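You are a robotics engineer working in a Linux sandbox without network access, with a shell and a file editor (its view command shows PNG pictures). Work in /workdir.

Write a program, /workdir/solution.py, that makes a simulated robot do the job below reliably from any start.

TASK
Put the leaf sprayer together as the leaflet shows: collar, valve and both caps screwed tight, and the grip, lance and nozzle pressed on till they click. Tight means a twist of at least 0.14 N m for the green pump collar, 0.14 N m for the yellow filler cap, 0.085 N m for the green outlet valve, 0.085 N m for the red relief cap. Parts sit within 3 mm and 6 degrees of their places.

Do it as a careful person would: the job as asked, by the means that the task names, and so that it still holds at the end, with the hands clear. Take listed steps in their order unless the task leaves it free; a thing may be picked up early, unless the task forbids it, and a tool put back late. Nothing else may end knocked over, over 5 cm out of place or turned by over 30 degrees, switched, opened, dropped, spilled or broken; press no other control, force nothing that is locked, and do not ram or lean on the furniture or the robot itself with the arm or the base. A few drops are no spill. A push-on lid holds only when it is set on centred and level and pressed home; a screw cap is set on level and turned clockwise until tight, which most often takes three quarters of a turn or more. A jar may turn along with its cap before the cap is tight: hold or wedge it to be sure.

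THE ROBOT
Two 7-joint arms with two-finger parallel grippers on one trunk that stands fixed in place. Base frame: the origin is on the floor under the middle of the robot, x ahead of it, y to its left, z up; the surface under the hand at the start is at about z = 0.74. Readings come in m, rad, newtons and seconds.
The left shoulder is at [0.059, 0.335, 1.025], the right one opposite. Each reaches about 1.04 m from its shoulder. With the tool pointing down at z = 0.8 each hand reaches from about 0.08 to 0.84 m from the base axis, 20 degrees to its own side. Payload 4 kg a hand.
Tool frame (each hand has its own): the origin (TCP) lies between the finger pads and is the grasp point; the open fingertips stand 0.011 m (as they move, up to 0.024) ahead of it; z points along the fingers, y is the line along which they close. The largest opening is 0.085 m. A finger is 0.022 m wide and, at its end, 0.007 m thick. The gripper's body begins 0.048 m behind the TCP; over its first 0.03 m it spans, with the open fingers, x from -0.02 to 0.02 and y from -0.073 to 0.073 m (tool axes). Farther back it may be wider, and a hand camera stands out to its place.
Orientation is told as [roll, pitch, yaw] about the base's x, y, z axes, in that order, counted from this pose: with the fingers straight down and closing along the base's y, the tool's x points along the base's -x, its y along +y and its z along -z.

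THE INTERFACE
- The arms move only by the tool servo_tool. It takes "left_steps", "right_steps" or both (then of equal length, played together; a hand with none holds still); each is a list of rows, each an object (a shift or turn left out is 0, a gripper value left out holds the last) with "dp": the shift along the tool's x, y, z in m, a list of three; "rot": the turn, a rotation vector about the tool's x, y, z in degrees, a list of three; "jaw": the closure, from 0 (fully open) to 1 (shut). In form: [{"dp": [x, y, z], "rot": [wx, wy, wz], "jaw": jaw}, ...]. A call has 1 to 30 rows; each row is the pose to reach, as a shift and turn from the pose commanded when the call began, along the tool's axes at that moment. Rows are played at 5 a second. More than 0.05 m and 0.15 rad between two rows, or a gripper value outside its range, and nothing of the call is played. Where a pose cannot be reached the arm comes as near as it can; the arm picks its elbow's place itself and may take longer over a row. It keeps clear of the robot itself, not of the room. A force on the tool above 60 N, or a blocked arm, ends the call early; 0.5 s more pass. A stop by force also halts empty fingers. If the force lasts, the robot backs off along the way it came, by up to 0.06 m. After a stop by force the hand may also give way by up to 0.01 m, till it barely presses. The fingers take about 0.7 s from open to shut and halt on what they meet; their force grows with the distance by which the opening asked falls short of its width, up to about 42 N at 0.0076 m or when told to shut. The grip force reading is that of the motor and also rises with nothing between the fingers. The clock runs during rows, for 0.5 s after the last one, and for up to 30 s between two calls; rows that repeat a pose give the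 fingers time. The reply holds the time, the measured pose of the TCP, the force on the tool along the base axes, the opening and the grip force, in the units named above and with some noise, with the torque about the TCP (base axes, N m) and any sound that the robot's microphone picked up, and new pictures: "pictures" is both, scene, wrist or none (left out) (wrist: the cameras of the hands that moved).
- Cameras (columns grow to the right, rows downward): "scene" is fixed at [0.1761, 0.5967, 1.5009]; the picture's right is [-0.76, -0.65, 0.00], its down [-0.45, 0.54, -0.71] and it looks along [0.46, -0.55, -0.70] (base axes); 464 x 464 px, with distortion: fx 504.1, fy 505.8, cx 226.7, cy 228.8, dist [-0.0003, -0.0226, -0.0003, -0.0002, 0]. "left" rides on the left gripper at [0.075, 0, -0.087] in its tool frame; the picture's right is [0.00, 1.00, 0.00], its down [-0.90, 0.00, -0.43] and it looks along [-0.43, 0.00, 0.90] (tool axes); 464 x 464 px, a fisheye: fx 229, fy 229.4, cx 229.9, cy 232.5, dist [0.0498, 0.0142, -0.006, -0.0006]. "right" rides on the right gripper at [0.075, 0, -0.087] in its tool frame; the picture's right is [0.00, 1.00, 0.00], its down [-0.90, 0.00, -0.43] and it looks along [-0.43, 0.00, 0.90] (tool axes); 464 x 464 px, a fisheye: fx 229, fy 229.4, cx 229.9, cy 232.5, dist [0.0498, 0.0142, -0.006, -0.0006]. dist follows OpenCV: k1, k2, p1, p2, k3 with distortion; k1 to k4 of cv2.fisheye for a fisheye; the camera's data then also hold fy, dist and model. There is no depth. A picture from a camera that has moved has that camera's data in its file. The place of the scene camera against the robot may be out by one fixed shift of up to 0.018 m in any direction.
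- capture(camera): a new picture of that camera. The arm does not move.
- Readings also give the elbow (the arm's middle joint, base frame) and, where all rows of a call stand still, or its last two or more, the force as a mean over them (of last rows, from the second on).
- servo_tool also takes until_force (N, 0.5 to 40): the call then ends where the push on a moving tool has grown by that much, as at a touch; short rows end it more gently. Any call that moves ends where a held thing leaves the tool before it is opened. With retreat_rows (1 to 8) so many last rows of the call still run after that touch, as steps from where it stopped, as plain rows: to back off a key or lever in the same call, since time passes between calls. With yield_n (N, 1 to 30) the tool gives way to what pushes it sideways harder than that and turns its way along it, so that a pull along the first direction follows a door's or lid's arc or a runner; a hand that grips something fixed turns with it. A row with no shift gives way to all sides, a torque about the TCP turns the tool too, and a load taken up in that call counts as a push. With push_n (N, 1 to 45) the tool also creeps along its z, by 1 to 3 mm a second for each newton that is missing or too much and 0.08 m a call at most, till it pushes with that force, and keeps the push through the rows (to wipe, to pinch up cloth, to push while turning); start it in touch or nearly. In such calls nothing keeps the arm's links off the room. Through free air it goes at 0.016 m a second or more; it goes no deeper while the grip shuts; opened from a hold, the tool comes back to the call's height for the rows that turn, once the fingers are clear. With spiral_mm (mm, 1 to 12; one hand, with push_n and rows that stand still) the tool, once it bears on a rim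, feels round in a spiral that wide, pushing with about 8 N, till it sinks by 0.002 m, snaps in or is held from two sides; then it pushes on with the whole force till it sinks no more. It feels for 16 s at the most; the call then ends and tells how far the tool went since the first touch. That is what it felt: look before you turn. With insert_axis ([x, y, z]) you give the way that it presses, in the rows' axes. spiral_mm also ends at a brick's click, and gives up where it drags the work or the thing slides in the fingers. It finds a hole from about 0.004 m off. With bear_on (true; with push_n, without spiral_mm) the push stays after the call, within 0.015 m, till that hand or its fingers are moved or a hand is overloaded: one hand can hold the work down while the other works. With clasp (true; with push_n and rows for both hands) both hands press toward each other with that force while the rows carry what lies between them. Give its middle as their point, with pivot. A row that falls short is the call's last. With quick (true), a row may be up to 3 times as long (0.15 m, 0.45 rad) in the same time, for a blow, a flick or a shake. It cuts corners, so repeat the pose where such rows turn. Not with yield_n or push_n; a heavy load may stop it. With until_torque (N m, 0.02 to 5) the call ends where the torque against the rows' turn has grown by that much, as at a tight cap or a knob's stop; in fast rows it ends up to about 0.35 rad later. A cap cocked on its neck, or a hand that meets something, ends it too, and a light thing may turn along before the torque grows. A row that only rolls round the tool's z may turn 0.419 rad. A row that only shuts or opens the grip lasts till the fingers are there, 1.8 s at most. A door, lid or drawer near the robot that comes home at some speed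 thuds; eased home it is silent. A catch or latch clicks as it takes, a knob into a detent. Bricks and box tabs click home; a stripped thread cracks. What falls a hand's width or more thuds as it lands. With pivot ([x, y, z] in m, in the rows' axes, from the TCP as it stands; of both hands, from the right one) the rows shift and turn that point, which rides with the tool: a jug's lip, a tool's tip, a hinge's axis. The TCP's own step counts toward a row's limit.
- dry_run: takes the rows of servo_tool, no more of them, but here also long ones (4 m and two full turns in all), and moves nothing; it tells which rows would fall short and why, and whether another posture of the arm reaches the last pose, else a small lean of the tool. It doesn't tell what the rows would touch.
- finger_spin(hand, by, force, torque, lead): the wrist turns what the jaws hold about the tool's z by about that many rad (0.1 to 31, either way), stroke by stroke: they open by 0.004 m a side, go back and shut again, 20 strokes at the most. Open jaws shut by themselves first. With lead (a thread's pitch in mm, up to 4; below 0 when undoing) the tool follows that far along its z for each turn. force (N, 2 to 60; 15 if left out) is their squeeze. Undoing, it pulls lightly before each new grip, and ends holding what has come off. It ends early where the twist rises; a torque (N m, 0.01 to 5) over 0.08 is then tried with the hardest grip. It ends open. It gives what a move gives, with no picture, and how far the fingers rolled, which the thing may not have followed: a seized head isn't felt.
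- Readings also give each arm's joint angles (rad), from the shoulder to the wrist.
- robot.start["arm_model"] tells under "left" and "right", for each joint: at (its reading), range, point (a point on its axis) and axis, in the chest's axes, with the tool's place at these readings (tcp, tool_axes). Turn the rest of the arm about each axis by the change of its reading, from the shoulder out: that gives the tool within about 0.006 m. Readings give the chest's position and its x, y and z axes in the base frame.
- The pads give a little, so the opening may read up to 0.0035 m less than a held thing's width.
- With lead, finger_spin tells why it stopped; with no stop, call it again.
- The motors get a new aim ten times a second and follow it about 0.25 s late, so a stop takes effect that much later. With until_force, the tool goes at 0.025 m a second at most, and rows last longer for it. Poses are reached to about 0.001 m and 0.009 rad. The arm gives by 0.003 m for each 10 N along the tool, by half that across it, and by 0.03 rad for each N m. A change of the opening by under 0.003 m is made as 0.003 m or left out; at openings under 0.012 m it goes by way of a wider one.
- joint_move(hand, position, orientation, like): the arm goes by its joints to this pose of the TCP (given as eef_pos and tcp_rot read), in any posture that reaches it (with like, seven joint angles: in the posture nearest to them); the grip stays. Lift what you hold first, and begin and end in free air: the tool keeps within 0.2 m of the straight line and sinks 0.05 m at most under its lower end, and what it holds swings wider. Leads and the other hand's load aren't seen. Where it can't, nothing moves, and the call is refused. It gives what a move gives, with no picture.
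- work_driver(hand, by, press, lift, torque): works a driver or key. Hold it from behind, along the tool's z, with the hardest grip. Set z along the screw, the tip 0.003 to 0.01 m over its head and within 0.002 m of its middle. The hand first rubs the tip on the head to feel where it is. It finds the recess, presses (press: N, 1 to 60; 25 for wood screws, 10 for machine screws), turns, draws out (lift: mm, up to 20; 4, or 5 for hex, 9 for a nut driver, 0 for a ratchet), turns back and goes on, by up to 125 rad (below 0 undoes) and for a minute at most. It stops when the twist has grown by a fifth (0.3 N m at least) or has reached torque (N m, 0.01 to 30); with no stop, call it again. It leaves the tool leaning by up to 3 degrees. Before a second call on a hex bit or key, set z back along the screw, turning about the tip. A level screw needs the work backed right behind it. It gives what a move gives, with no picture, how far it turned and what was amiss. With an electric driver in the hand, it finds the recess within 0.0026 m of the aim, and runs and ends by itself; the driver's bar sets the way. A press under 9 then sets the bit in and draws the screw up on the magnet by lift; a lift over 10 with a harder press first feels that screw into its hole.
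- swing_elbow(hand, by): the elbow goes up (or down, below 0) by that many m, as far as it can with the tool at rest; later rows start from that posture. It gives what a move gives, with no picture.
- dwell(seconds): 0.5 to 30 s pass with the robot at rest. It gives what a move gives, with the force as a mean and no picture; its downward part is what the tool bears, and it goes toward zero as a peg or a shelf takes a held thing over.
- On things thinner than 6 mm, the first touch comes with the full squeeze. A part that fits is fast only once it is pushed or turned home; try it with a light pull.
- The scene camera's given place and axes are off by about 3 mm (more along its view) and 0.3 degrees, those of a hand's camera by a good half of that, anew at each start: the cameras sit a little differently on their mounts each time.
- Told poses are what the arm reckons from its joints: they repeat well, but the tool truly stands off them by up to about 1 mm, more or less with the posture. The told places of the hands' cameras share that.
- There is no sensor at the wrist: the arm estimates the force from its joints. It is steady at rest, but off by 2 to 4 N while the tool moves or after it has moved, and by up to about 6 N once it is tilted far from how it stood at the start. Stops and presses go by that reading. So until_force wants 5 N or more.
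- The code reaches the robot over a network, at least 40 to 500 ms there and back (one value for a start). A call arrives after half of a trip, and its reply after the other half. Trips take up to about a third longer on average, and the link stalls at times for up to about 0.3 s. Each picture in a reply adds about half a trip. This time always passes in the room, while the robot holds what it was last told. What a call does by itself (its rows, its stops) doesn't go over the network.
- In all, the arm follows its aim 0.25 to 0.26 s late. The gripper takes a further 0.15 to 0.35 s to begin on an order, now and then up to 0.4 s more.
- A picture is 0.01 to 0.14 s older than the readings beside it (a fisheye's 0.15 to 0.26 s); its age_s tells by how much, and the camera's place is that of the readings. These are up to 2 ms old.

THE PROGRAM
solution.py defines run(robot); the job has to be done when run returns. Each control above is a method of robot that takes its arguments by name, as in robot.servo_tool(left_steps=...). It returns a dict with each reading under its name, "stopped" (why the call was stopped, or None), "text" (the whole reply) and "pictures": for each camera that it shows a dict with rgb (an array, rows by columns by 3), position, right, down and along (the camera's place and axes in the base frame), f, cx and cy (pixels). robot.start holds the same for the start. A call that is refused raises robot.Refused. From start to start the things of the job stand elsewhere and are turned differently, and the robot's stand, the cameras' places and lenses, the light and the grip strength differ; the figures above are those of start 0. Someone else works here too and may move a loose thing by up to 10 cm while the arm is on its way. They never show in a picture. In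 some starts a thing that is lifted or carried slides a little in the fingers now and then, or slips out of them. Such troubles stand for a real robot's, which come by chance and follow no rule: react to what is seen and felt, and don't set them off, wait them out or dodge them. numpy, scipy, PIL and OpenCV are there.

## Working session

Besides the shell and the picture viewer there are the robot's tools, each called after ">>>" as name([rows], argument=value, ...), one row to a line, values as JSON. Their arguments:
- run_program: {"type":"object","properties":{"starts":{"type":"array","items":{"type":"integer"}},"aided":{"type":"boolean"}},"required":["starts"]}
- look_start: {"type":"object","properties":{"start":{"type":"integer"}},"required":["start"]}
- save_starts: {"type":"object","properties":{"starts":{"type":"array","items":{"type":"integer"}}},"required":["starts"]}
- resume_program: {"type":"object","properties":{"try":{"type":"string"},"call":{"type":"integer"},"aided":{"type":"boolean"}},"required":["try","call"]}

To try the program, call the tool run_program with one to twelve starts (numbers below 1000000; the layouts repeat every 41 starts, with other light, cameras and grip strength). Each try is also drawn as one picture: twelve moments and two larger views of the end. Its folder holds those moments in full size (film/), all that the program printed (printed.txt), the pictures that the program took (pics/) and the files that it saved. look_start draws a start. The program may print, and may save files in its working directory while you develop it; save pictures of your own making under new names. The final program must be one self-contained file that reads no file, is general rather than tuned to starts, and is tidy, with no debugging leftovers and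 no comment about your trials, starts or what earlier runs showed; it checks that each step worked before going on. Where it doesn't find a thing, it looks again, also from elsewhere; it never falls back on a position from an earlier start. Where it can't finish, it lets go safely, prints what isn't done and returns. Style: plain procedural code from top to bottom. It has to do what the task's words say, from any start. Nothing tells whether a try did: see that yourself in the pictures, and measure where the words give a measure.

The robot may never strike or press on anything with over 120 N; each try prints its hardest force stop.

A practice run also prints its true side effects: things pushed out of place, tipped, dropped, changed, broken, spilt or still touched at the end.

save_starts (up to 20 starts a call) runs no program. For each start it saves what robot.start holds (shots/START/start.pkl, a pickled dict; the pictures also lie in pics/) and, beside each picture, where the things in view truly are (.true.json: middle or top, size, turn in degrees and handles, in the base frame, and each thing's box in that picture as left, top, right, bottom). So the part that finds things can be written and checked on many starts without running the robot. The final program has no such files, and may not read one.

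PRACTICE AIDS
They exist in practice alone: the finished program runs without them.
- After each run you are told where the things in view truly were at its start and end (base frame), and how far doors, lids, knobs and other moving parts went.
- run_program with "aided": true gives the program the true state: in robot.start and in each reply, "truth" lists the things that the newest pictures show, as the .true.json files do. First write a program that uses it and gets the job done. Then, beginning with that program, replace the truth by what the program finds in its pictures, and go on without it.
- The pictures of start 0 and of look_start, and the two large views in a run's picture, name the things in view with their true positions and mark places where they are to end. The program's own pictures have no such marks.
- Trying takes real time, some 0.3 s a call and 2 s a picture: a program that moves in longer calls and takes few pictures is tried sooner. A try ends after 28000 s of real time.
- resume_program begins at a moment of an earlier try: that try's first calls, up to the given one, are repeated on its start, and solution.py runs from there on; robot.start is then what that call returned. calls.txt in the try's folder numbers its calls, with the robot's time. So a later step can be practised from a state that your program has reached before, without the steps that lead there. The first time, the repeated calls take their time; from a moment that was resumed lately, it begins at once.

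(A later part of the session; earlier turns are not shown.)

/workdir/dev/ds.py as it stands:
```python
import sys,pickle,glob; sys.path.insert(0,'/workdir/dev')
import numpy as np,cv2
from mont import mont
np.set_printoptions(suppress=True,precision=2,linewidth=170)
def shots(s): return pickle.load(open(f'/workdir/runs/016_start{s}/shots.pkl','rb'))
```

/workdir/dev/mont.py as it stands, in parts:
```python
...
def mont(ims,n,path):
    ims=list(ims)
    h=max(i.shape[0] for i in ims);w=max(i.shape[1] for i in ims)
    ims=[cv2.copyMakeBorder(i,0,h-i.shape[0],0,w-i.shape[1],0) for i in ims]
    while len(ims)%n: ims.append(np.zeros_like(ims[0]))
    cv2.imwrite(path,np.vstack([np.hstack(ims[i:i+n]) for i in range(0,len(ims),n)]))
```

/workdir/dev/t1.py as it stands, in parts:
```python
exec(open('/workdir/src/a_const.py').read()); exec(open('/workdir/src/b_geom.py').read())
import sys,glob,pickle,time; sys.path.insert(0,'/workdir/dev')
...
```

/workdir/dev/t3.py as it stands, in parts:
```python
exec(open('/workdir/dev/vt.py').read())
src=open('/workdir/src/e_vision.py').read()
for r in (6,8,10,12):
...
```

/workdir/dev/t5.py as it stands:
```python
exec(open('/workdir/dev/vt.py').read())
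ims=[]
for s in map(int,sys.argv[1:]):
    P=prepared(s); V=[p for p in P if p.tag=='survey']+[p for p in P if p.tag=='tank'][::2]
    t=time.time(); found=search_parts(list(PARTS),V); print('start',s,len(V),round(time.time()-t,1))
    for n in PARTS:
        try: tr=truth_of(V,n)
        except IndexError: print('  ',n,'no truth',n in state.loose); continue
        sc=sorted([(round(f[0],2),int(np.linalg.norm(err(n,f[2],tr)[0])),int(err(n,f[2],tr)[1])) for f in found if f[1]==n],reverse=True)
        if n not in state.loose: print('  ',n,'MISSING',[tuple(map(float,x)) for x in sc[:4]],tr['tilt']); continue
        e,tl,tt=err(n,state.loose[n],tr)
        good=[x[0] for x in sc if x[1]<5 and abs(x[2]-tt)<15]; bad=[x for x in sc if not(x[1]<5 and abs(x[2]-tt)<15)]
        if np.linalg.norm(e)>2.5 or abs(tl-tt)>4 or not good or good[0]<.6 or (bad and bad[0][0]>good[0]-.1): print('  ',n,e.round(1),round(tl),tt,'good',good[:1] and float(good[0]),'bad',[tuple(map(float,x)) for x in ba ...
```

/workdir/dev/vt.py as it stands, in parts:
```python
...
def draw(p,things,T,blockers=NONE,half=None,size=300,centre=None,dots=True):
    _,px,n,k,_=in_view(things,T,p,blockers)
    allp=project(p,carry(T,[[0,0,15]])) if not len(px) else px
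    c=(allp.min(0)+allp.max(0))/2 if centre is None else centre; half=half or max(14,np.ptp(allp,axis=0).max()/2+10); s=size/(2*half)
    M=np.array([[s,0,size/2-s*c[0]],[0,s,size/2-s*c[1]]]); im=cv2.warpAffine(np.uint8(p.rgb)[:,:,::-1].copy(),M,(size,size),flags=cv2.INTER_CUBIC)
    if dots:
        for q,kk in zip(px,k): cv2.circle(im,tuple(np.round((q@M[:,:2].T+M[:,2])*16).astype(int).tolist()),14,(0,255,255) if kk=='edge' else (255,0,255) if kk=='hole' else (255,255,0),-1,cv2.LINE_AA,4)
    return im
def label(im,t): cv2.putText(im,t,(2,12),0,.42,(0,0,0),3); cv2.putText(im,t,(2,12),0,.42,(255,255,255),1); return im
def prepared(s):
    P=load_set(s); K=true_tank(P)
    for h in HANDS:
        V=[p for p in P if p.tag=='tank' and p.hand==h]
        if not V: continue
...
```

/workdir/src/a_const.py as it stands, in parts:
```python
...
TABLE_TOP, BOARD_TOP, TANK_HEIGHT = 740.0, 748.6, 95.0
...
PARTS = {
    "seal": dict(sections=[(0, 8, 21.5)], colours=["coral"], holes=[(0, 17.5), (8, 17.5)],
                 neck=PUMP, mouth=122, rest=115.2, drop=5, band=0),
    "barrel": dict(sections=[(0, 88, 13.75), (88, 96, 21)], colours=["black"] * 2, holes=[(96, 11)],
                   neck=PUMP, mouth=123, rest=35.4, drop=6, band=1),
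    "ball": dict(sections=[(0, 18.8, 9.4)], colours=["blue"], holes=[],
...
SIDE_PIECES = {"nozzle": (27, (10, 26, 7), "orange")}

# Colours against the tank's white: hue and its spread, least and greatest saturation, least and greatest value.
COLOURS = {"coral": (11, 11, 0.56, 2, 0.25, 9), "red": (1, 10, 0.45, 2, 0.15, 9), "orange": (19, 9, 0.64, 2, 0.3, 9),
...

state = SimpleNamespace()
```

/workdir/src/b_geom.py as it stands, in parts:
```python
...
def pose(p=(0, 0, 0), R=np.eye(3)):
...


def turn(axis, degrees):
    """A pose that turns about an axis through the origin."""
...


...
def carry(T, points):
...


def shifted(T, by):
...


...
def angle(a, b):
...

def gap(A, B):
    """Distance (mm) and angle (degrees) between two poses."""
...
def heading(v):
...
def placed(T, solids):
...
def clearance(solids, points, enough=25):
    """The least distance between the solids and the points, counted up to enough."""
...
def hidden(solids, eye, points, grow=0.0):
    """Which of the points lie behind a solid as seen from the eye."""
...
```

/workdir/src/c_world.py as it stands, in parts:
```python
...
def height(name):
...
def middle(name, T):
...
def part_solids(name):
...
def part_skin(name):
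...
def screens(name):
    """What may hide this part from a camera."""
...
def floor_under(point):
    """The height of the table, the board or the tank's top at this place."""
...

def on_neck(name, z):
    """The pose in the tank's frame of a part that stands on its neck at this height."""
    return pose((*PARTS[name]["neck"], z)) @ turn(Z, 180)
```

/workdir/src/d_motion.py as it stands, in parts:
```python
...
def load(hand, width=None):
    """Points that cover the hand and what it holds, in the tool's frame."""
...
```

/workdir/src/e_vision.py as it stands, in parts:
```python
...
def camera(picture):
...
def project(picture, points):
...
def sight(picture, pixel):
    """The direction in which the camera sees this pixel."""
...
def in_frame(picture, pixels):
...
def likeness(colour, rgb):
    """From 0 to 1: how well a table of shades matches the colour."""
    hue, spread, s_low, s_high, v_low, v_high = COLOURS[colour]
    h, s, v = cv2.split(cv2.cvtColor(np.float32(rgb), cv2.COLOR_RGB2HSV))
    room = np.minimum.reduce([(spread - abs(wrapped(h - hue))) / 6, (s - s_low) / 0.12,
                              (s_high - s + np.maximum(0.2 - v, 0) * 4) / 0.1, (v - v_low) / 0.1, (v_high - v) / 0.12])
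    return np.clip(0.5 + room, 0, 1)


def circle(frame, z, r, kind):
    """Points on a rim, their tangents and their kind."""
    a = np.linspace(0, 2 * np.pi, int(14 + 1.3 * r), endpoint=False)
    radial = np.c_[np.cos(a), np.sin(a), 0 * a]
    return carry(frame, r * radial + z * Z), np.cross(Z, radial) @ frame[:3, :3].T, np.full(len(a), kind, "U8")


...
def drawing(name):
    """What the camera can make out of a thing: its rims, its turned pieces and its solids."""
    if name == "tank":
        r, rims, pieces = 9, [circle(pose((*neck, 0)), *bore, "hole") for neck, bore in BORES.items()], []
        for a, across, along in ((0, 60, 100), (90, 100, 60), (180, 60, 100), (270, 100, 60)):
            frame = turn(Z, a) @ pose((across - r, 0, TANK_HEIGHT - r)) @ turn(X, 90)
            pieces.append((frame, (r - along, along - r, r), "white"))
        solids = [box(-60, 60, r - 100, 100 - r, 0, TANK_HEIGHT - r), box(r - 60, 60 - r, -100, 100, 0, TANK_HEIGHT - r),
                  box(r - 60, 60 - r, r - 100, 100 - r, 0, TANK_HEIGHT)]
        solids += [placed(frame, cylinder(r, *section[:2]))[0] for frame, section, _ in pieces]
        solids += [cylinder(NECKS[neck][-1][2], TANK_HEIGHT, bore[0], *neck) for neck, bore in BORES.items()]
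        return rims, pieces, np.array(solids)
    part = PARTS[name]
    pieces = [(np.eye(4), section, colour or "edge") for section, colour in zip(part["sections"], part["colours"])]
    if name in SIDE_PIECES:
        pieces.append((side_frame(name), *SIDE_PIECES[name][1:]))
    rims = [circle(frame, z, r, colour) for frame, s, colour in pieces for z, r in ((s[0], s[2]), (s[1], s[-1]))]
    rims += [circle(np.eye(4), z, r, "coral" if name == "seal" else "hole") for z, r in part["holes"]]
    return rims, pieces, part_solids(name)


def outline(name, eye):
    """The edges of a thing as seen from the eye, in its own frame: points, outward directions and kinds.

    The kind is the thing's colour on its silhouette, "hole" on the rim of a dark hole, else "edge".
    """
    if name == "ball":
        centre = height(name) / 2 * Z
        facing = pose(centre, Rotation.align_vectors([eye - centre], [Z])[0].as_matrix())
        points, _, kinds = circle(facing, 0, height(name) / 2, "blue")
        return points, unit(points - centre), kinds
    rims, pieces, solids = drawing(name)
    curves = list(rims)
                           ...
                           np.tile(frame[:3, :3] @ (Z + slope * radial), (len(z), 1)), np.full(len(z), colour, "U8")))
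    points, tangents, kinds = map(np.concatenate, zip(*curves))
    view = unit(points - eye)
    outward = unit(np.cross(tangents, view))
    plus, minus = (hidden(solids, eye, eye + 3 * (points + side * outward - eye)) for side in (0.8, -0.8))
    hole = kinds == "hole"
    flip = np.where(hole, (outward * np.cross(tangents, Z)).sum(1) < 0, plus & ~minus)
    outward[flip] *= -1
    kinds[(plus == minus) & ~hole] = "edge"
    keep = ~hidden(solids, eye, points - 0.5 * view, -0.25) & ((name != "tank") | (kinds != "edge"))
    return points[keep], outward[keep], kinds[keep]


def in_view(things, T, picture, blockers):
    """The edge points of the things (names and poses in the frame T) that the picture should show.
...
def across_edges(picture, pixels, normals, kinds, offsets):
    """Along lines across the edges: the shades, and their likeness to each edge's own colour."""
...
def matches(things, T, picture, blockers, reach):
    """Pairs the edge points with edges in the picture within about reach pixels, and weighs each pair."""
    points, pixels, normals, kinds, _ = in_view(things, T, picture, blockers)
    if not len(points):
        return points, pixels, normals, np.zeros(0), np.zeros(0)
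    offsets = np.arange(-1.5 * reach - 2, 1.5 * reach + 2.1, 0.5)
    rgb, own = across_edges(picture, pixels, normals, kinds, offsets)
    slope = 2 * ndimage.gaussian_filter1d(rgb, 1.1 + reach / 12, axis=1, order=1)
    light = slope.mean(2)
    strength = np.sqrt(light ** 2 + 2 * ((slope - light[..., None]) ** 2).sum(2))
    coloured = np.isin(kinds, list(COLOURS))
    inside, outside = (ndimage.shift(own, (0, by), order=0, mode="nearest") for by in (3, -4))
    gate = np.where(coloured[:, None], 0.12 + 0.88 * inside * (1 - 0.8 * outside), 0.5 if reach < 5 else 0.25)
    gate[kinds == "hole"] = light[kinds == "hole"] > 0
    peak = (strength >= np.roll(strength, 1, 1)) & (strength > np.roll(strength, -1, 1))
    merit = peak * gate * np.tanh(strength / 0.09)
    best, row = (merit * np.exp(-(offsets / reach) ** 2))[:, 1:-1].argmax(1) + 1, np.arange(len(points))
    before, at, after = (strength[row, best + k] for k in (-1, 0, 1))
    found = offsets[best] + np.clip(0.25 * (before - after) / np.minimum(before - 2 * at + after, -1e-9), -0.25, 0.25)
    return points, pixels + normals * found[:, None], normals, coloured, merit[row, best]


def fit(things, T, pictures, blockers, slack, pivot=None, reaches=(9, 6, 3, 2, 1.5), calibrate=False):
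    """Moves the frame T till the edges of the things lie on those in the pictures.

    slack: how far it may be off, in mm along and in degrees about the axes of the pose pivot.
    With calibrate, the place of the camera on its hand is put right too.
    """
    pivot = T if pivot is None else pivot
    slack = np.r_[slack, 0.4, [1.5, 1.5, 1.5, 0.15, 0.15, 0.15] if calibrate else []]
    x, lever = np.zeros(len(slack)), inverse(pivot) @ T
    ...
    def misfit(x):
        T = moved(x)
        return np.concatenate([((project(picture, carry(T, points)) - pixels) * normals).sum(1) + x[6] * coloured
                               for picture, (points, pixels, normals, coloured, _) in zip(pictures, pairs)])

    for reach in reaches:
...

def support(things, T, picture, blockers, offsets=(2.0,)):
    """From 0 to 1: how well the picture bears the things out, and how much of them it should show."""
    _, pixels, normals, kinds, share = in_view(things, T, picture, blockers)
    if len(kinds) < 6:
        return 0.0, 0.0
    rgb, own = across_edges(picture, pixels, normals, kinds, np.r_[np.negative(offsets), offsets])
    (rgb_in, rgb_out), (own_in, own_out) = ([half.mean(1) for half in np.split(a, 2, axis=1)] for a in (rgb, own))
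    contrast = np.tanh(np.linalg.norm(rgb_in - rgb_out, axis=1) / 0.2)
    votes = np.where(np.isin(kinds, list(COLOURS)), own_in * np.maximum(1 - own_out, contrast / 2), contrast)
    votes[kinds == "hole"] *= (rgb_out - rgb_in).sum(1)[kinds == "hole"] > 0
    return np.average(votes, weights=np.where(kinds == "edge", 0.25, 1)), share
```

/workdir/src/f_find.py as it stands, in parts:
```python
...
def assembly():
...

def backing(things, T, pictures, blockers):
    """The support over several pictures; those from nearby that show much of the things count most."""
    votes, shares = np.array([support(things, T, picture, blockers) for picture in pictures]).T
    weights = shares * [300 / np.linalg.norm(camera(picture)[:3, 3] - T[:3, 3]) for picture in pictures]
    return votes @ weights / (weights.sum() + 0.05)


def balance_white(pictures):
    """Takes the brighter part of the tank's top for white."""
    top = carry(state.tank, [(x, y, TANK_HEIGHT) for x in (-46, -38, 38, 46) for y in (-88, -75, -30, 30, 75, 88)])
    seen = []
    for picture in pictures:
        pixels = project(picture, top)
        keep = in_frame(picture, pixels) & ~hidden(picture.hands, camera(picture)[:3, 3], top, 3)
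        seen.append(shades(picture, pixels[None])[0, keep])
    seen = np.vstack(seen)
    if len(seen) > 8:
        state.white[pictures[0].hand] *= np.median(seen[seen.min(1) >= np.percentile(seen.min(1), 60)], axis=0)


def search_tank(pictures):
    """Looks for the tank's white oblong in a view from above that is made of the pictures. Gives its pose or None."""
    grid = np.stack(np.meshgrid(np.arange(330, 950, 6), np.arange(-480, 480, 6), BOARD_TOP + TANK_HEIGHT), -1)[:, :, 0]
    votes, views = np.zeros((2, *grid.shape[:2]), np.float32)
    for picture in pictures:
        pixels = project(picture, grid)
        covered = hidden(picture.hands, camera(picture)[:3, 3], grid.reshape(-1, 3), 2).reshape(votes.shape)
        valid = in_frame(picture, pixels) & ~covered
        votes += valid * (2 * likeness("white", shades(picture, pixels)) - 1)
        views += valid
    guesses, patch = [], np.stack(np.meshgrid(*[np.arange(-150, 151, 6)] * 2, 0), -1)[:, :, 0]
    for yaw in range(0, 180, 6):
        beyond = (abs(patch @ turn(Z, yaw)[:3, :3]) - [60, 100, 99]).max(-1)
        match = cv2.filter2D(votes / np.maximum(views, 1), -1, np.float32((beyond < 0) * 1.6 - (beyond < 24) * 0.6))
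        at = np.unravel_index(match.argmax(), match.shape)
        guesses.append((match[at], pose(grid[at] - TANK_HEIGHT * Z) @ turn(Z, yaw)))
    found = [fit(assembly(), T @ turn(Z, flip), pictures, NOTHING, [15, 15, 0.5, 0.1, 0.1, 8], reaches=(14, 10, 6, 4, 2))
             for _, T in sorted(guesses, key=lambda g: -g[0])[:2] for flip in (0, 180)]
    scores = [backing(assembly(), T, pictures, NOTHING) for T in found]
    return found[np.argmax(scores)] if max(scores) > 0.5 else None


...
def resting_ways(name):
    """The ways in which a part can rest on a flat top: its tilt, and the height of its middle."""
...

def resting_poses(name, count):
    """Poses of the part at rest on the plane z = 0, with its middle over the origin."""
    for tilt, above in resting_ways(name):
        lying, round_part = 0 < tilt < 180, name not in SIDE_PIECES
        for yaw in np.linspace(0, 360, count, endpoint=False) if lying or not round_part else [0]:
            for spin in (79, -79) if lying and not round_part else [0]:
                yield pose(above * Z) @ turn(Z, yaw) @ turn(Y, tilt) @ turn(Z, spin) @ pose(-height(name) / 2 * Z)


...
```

View /workdir/pics/m2.png

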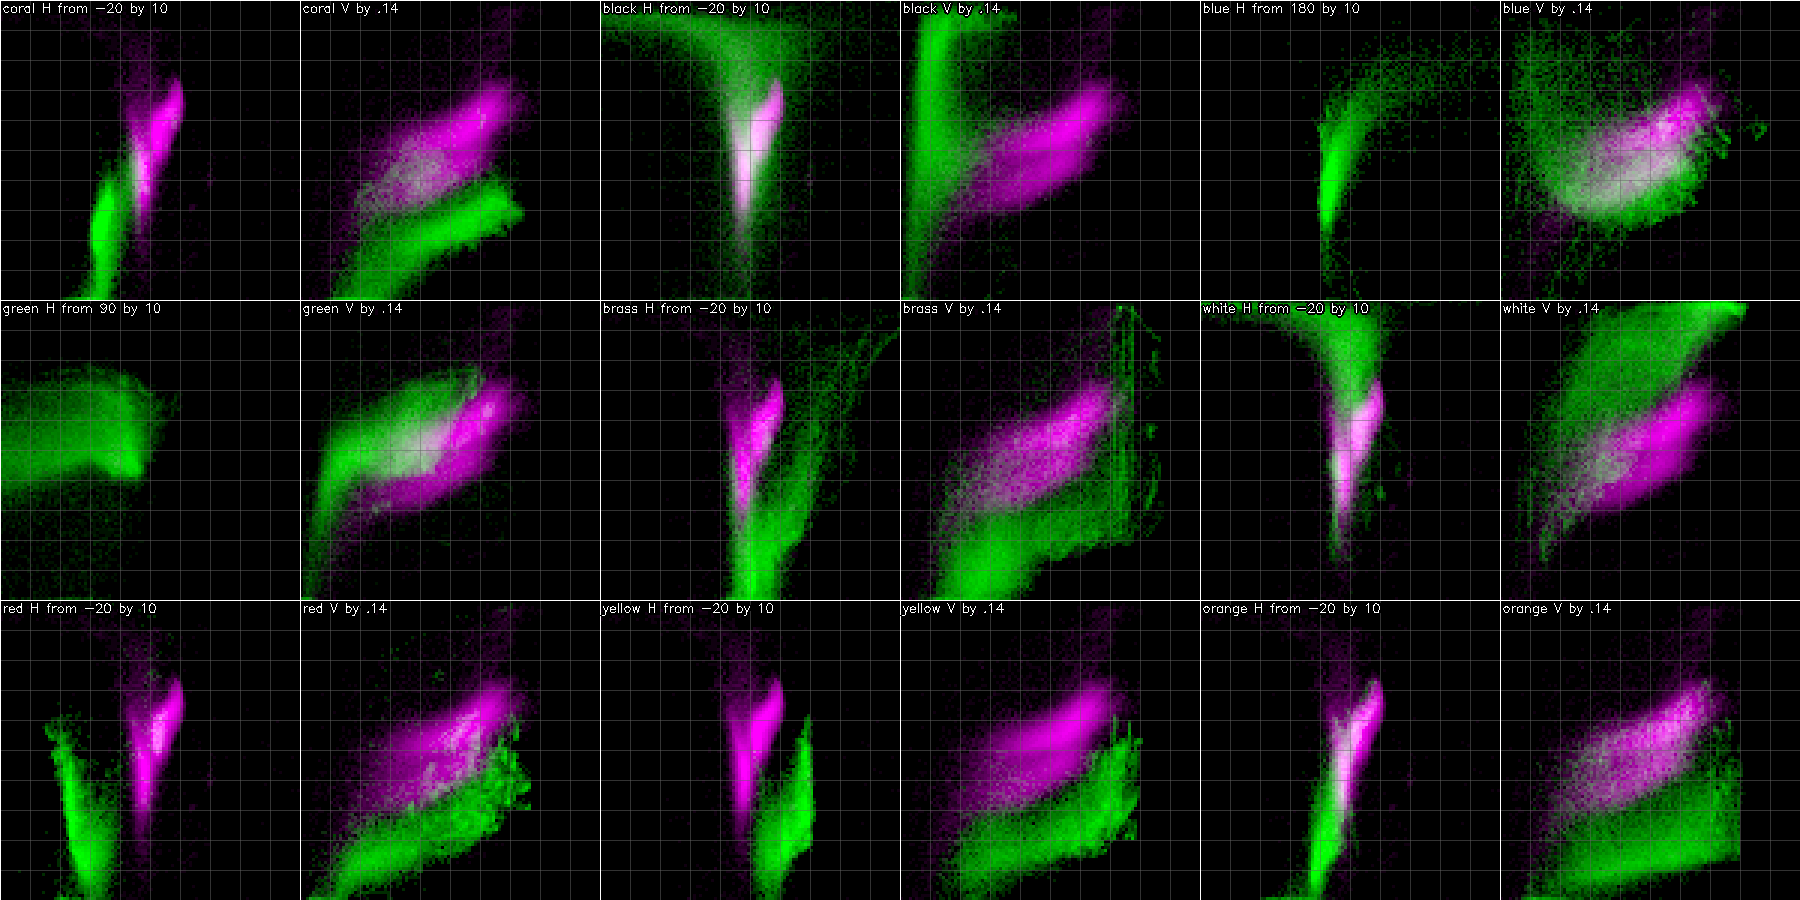

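```bash
cd /workdir && python3 - <<'E'
s=open('src/a_const.py').read()
a=s.index('# Colours against'); b=s.index('state = Simple')
s=s[:a]+'''# Colours by hue, saturation and value against the tank's white: a shade has the colour where all terms are above 0.
COLOURS = {
    "red": lambda h, s, v: [(h + 14) / 5, (13 - h) / 4, (s - 0.33) / 0.1, (v - 0.1) / 0.1],
    "coral": lambda h, s, v: [(h - 4) / 4, (21 - h) / 4, (s + 0.3 * v - 0.74) / 0.1, (v - 0.12) / 0.1],
    "orange": lambda h, s, v: [(h - 11) / 4, (31 - h) / 4, (s + 0.33 * v + (26 - h) / 100 - 0.84) / 0.1, (v - 0.15) / 0.1],
    "brass": lambda h, s, v: [(h - 27) / 4, (72 - h) / 5, (v - 0.1) / 0.1, (s - 0.13) / 0.1,
                              np.maximum((s + 0.3 * v - 0.83) / 0.1, np.minimum((h - 44) / 4, (v - 0.9) / 0.1))],
    "yellow": lambda h, s, v: [(h + 20 * s - 48) / 4, (58 - h) / 5, (s + 0.3 * v - 0.73) / 0.1, (v - 0.15) / 0.1],
    "green": lambda h, s, v: [(h - 65) / 15, (170 - h) / 15, (s - 0.15) / 0.1, (v - 0.04) / 0.05],
    "blue": lambda h, s, v: [(h - 200) / 10, (262 - h) / 10, (s - 0.18) / 0.1, (v - 0.12) / 0.1],
    "black": lambda h, s, v: [(np.maximum(0.55 - 0.62 * s, 0.15) - v) / 0.1],
    "white": lambda h, s, v: [(0.52 - s - 0.33 * np.minimum(v, 1)) / 0.1, (v - 0.33) / 0.1],
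}

'''+s[b:]
open('src/a_const.py','w').write(s)
s=open('src/e_vision.py').read()
a=s.index('    hue, spread, s_low'); b=s.index('def circle')
s=s[:a]+'''    h, s, v = cv2.split(cv2.cvtColor(np.float32(rgb), cv2.COLOR_RGB2HSV))
    return np.clip(0.5 + np.minimum.reduce(COLOURS[colour](np.where(h > 290, h - 360, h), s, v)), 0, 1)


'''+s[b:]
s=s.replace('colour or "edge")','colour or "plain")').replace('''    The kind is the thing's colour on its silhouette, "hole" on the rim of a dark hole, else "edge".''','''    The kind is the thing's colour (or "plain") on its silhouette, "hole" on the rim of a dark hole, else "inner".''').replace('= "edge"','= "inner"')
s=s.replace('''        return points, pixels, normals, np.zeros(0), np.zeros(0)''','''        return points, pixels, normals, kinds, np.zeros(0)''')
s=s.replace('normals, coloured, merit[row, best]','normals, kinds, merit[row, best]')
s=s.replace('''        return np.concatenate([((project(picture, carry(T, points)) - pixels) * normals).sum(1) + x[6] * coloured
                               for picture, (points, pixels, normals, coloured, _) in zip(pictures, pairs)])
''','''        return np.concatenate([astray(picture, T, pair) + x[6] * (pair[3] != "hole") * (pair[3] != "inner")
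                               for picture, pair in zip(pictures, pairs)])
''')
s=s.replace('''def fit(things''','''def astray(picture, T, pair):
    """By how many pixels each edge point stands outside the edge that it was paired with."""
    points, pixels, normals = pair[:3]
    return ((project(picture, carry(T, points)) - pixels) * normals).sum(1)


def fit(things''')
a=s.index('def support(')
s=s[:a]+'''def overlap(name, T, picture, blockers):
    """A rough measure, from 0 to 1, of how well a patch of the part's colour fills its silhouette."""
    _, pixels, normals, kinds, share = in_view({name: np.eye(4)}, T, picture, blockers)
    coloured = np.isin(kinds, list(COLOURS))
    if coloured.sum() < 6:
        return 0
    own = across_edges(picture, pixels, normals, kinds, np.array([-3.5, -1.5, 1.5, 3.5]))[1][coloured]
    return (own @ [0.5, 0.5, -0.5, -0.5]).mean() * share ** 0.3


def support(things, T, pictures, blockers):
    """From 0 to 1: how closely the edges of the things lie on edges of the right kind in the pictures."""
    votes = weights = 0
    for picture in pictures:
        pair = matches(things, T, picture, blockers, 2)
        kinds, nearness = pair[3], 200 / np.linalg.norm(camera(picture)[:3, 3] - T[:3, 3])
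        vote = np.minimum(pair[4] * np.where(np.isin(kinds, ("plain", "inner")), 2, 1.2), 1)
        vote = vote / (1 + (astray(picture, T, pair) / 1.3) ** 4)
        weight = np.where(kinds == "inner", 0.3, 1) * nearness
        votes, weights = votes + weight @ np.where(kinds == "inner", 0.4 + 0.6 * vote, vote), weights + weight.sum()
    return votes / (weights + 3)


def share_shown(things, T, picture, blockers):
    return in_view(things, T, picture, blockers)[-1]
'''
open('src/e_vision.py','w').write(s)
s=open('src/f_find.py').read()
a=s.index('def backing'); b=s.index('def balance_white')
s=s[:a]+s[b:]
s=s.replace('backing(assembly()','support(assembly()').replace('max(scores) > 0.5','max(scores) > 0.45')
a=s.index('def resting_poses')
s=s[:a]+'''def at_rest(name, way, place, yaw, spin=0):
    """The pose of a part that rests in this way with its middle above the place."""
    return pose(place + way[1] * Z) @ turn(Z, yaw) @ turn(Y, way[0]) @ turn(Z, spin) @ pose(-height(name) / 2 * Z)


def resting_poses(name, place, count=12):
    for way in resting_ways(name):
        lying, sided = 0 < way[0] < 180, name in SIDE_PIECES
        for yaw in np.linspace(0, 360, count, endpoint=False) if lying or sided else [0]:
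            for spin in (79, -79) if lying and sided else [0]:
                yield at_rest(name, way, place, yaw, spin)


def patches(name, picture, blockers):
    """The patches in the picture that could be the part: their solid angles and the places of the floor under them."""
    coloured = [(s, colour) for s, colour in zip(PARTS[name]["sections"], PARTS[name]["colours"]) if colour]
    sizes = sum(2 * (s[1] - s[0]) * s[2] for s, _ in coloured), np.pi * max(s[2] for s, _ in coloured) ** 2
    mask = np.uint8(likeness(coloured[0][1], picture.rgb / state.white[picture.hand]) > 0.5)
    _, _, stats, centres = cv2.connectedComponentsWithStats(cv2.morphologyEx(mask, cv2.MORPH_CLOSE, np.ones((3, 3))))
    eye, blockers = camera(picture)[:3, 3], np.vstack([picture.hands, blockers])
    for area, centre in zip(stats[1:, 4] / picture.focal.prod(), centres[1:]):
        way = sight(picture, centre) if area > 3e-4 and in_frame(picture, centre) else Z
        for level in (TABLE_TOP, BOARD_TOP, BOARD_TOP + TANK_HEIGHT) if way[2] < -0.3 else ():
            far = (level + 14 - eye[2]) / way[2]
            spot = eye + far * way
            if (250 < spot[0] < 1000 and abs(spot[1]) < 750 and 0.2 * min(sizes) < area * far ** 2 < 2 * sum(sizes)
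                    and level in floors_near(spot) and not hidden(blockers, eye, spot[None])[0]):
                yield far, spot - 14 * Z, way


def guesses(name, picture, place, way):
    """Resting poses that put the coloured portion of the part on the line of sight."""
    sections = [s for s, colour in zip(PARTS[name]["sections"], PARTS[name]["colours"]) if colour]
    centre = np.average([(s[0] + s[1]) / 2 for s in sections], weights=[(s[1] - s[0]) * s[2] for s in sections]) * Z
    eye = camera(picture)[:3, 3]
    for T in resting_poses(name, place):
        c = carry(T, centre)
        yield shifted(T, eye + way * (c[2] - eye[2]) / way[2] - c)


def measure(name, T, pictures, reaches=(9, 6, 3, 2, 1.5)):
    """Fits a loose part to the pictures, both freely and as resting on a flat top. Gives the better score and pose."""
    things, blockers, swivel = {name: np.eye(4)}, screens(name), 0.1 if name == "ball" else 10
    free = fit(things, T, pictures, blockers, [8, 8, 2, swivel, swivel, 2 * swivel], pose(middle(name, T)), reaches)
    if name == "seal" and free[2, 2] < 0:
        free = free @ pose(height(name) * Z) @ turn(X, 180)
    centre, yaw = middle(name, free), heading(free[:3, 2])
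    way = min(resting_ways(name), key=lambda w: abs(w[0] - angle(free[:3, 2], Z)))
    floors = floors_near(centre, 10 + height(name) / 2 * np.hypot(*free[:2, 2]) + PARTS[name]["sections"][0][2])
    place = np.r_[centre[:2], min(floors, key=lambda z: abs(z + way[1] - centre[2]))]
    spin = heading(at_rest(name, way, place, yaw)[:3, :3].T @ free[:3, 0])
    resting = at_rest(name, way, place, yaw, spin)
    slack = [5, 5, 0.4, swivel if 0 < way[0] < 180 else 0.1, 0.1, swivel]
    resting = fit(things, resting, pictures, blockers, slack, pose(middle(name, resting)) @ turn(Z, yaw), (5, 3, 2, 1.5))
    doubt = 0.94 if len(set(floors)) > 1 else 0.85
    return max((doubt * support(things, free, pictures, blockers), free),
               (support(things, resting, pictures, blockers), resting), key=lambda f: f[0])


def best_views(name, T, pictures, count=4):
    blockers = screens(name)
    return sorted(pictures, key=lambda p: -share_shown({name: np.eye(4)}, T, p, blockers)
                  / np.linalg.norm(camera(p)[:3, 3] - T[:3, 3]))[:count]


def candidates(name, pictures):
    """Scores and poses for all that might be the part in the pictures."""
    blockers, places, rough, tried = screens(name), [], [], []
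    spots = [(*patch, picture) for picture in pictures for patch in patches(name, picture, blockers)]
    for _, place, way, picture in sorted(spots, key=lambda s: s[0]):
        if sum(np.linalg.norm(place - p) < 20 and place[2] == p[2] for p in places) < 2:
            places.append(place)
            poses = [(overlap(name, T, picture, blockers), T) for T in guesses(name, picture, place, way)]
            rough += sorted(poses, key=lambda r: r[0])[-3:] + poses[:1]
    for score, T in sorted(rough, key=lambda r: -r[0]):
        if score > 0.2 and len(tried) < 10 and not any(
                gap(T, U)[0] < 12 and (gap(T, U)[1] if name in SIDE_PIECES else angle(T[:3, 2], U[:3, 2])) < 25 for U in tried):
            tried.append(T)
            yield measure(name, T, best_views(name, T, pictures))


def search_parts(names, pictures):
    """Looks for the loose parts in the pictures and notes where they lie; the best supported ones come first."""
    found = [(*candidate, name) for name in names for candidate in candidates(name, pictures)]
    for score, T, name in sorted(found, key=lambda f: -f[0]):
        taken = any(clearance(placed(U, part_solids(n)), carry(T, part_skin(name))) < -3 for n, U in state.loose.items())
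        if score > 0.45 and name not in state.loose and not taken:
            state.loose[name] = T
    return found
'''
open('src/f_find.py','w').write(s)
s=open('src/c_world.py').read()
s=s.replace('''def on_neck''','''def floors_near(point, radius=12):
    return [floor_under(point + radius * d) for d in (X, -X, Y, -Y)]


def on_neck''')
open('src/c_world.py','w').write(s)
s=open('dev/t5.py').read().replace('f[2],tr','f[1],tr').replace('f[1]==n','f[2]==n').replace("np.linalg.norm(e)>2.5","np.linalg.norm(e)>(5 if n=='valve' else 3)").replace("<.6 or","<.62 or")
open('dev/t5.py','w').write(s)
E
python3 dev/t5.py 0 7 9 12 & python3 dev/t5.py 18 19 26 29 > /tmp/b.txt; wait; cat /tmp/b.txt
```

```text
start 0 12 44.4
   grip [0.8 0.1 0.2] 53 55 good 0.51 bad [(0.5, 1.0, 83.0), (0.38, 3.0, 80.0)]
   dip tube [-0.5 -0.6 -0.3] 0 0 good 0.61 bad [(0.34, 12.0, 169.0), (0.31, 3.0, 179.0)]
   lance [0.6 1.6 0. ] 0 0 good 0.61 bad [(0.5, 4.0, 179.0), (0.27, 46.0, 95.0)]
   filter [ 0.5 -0.1  0.3] 0 0 good 0.74 bad [(0.73, 416.0, 0.0), (0.68, 418.0, 40.0)]
   nozzle [10.8  6.3 -1. ] 0 0 good [] bad [(0.48, 12.0, 0.0), (0.41, 5.0, 179.0)]
start 7 12 54.9
   barrel MISSING [(0.45, 0.0, 0.0), (0.43, 0.0, 0.0), (0.34, 151.0, 166.0), (0.19, 5.0, 179.0)] 0
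   plunger [0.8 0.1 0.2] 0 0 good 0.59 bad [(0.36, 66.0, 92.0), (0.33, 64.0, 93.0)]
   poppet [ 0.3  0.6 -0.5] 0 0 good 0.71 bad [(0.64, 189.0, 179.0), (0.64, 189.0, 179.0)]
   nozzle MISSING [(0.38, 3.0, 90.0), (0.34, 2.0, 89.0), (0.33, 2.0, 90.0), (0.33, 1.0, 90.0)] 90
start 9 11 60.2
   grip [-0.4  0.4  0.2] 0 0 good 0.85 bad [(0.79, 9.0, 179.0), (0.3, 256.0, 53.0)]
   poppet [-0.2 -0.4 -0.2] 0 0 good 0.46 bad [(0.5, 314.0, 0.0), (0.49, 314.0, 0.0)]
   strainer [-2.7  1.5 -0.7] 0 0 good 0.76 bad [(0.49, 2.0, 179.0), (0.43, 2.0, 84.0)]
   lance [-0.1  0.8  0.1] 0 0 good 0.66 bad [(0.57, 3.0, 179.0), (0.28, 315.0, 0.0)]
start 12 12 50.1
   barrel [ 0.2  0.1 -0.6] 0 0 good 0.56 bad [(0.21, 150.0, 21.0), (0.17, 159.0, 62.0)]
   plunger [0.9 0.1 0. ] 0 0 good 0.59 bad [(0.36, 65.0, 95.0), (0.3, 625.0, 171.0)]
   grip [0.8 0.1 0. ] 0 0 good 0.77 bad [(0.73, 7.0, 179.0), (0.67, 4.0, 53.0)]
   dip tube [-0.1  0.  -0.3] 0 0 good 0.54 bad [(0.32, 0.0, 179.0), (0.24, 20.0, 179.0)]
   nozzle [ 5.8  7.5 -1. ] 0 0 good [] bad [(0.62, 9.0, 0.0), (0.49, 13.0, 0.0)]
start 18 12 45.5
   grip [1.5 0.9 0.2] 0 0 good 0.89 bad [(0.84, 9.0, 179.0), (0.68, 6.0, 90.0)]
   dip tube [-0.3  0.5 -0. ] 0 0 good 0.59 bad [(0.26, 165.0, 86.0), (0.22, 165.0, 97.0)]
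start 19 11 57.9
   seal [-1.2  1.2 -2.9] 15 16 good 0.74 bad []
   barrel [-0.5 -0.2 -2.5] 86 85 good 0.53 bad [(0.42, 214.0, 165.0), (0.22, 219.0, 13.0)]
   plunger [-0.4 -0.3  0.2] 0 0 good 0.5 bad [(0.29, 67.0, 93.0), (0.27, 65.0, 93.0)]
   grip [ 0.2 -0.3 -0.2] 0 0 good 0.74 bad [(0.66, 7.0, 179.0), (0.5, 4.0, 53.0)]
   poppet [-0.  -0.3 -0.5] 0 0 good 0.61 bad [(0.5, 220.0, 0.0), (0.5, 220.0, 0.0)]
   dip tube [-0.8  0.3 -0.6] 0 0 good 0.61 bad [(0.34, 59.0, 103.0), (0.33, 58.0, 101.0)]
   lance [-0.4  0.2 -0. ] 0 0 good 0.56 bad [(0.48, 3.0, 179.0), (0.29, 222.0, 179.0)]
   nozzle [12.1 -3.4 -1.3] 0 0 good [] bad [(0.55, 13.0, 0.0), (0.55, 12.0, 0.0)]
start 26 12 50.1
   ball [ 0.8 -0.3  0.4] 0 88 good [] bad [(0.87, 0.0, 0.0), (0.56, 460.0, 0.0)]
   plunger [0.8 1.3 0.1] 0 0 good 0.58 bad [(0.37, 66.0, 96.0), (0.36, 67.0, 100.0)]
   grip [1.5 1.2 0.1] 0 0 good 0.84 bad [(0.78, 5.0, 53.0), (0.77, 9.0, 179.0)]
   dip tube [-0.4  1.4 -0.4] 0 0 good 0.55 bad [(0.33, 1.0, 179.0), (0.13, 35.0, 0.0)]
   valve [-1.3  1.1 -2.3] 96 94 good 0.61 bad [(0.48, 5.0, 78.0), (0.35, 357.0, 106.0)]
   lance [ 1.   1.1 -0. ] 0 0 good 0.61 bad [(0.48, 4.0, 179.0), (0.27, 56.0, 91.0)]
   filter [-0.6  1.4  0.1] 0 0 good 0.71 bad [(0.65, 459.0, 0.0), (0.63, 9.0, 171.0)]
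   nozzle [-1.3  1.2 -1.9] 90 90 good 0.68 bad [(0.63, 7.0, 90.0), (0.47, 8.0, 0.0)]
start 29 10 54.7
   barrel [-1.2  0.5  1. ] 86 86 good 0.58 bad [(0.3, 25.0, 30.0), (0.22, 45.0, 0.0)]
   plunger [-1.1  0.9  0. ] 0 0 good 0.59 bad [(0.31, 67.0, 92.0), (0.31, 67.0, 92.0)]
   grip [-0.  -0.2  0.4] 0 0 good 0.73 bad [(0.67, 10.0, 179.0), (0.5, 344.0, 90.0)]
   lance [-0.4  2.3  0.1] 0 0 good 0.5 bad [(0.46, 2.0, 179.0), (0.34, 166.0, 0.0)]
```

```bash
cd /workdir && python3 dev/t7.py; cat > dev/t9.py <<'E'
exec(open('/workdir/dev/vt.py').read())
REF=pickle.load(open('/workdir/dev/ref.pkl','rb'))[0]
names=sys.argv[1].split(','); rows={n:[] for n in names}
for s in map(int,sys.argv[2:]):
    P=prepared(s)
    for n in names:
        T=REF[s][n]; V=sorted([P[i] for i in REF[s][n+' pics']],key=lambda p:np.linalg.norm(camera(p)[:3,3]-T[:3,3])+(p.tag!=n)*100)[:2]
        for p in V: rows[n].append(label(draw(p,{n:np.eye(4)},T,size=250),'%s %d %.2f'%(n,s,support({n:np.eye(4)},T,[p],screens(n)))))
mont(sum(rows.values(),[]),2*len(sys.argv[2:]),'pics/m.png')
E
python3 dev/t9.py "barrel,nozzle,plunger,dip tube,lance,grip" 0 7 12 26
```

```text
Traceback (most recent call last):
  File "/workdir/dev/t7.py", line 5, in <module>
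    P=prepared(s); REF[s]={}
  File "<string>", line 31, in prepared
  File "/workdir/src/e_vision.py", line 190, in fit
    pairs = [matches(things, moved(x), picture, blockers, reach) for picture in pictures]
             ~~~~~~~^^^^^^^^^^^^^^^^^^^^^^^^^^^^^^^^^^^^^^^^^^^^
  File "/workdir/src/e_vision.py", line 147, in matches
    rgb, own = across_edges(picture, pixels, normals, kinds, offsets)
               ~~~~~~~~~~~~^^^^^^^^^^^^^^^^^^^^^^^^^^^^^^^^^^^^^^^^^^
  File "/workdir/src/e_vision.py", line 137, in across_edges
    own[kinds == colour] = likeness(colour, rgb[kinds == colour])
                           ~~~~~~~~^^^^^^^^^^^^^^^^^^^^^^^^^^^^^^
  File "/workdir/src/e_vision.py", line 44, in likeness
    return np.clip(0.5 + np.minimum.reduce(COLOURS[colour](np.where(h > 290, h - 360, h), s, v)), 0, 1)
                                           ~~~~~~~~~~~~~~~^^^^^^^^^^^^^^^^^^^^^^^^^^^^^^^^^^^^^
TypeError: 'tuple' object is not callable
```

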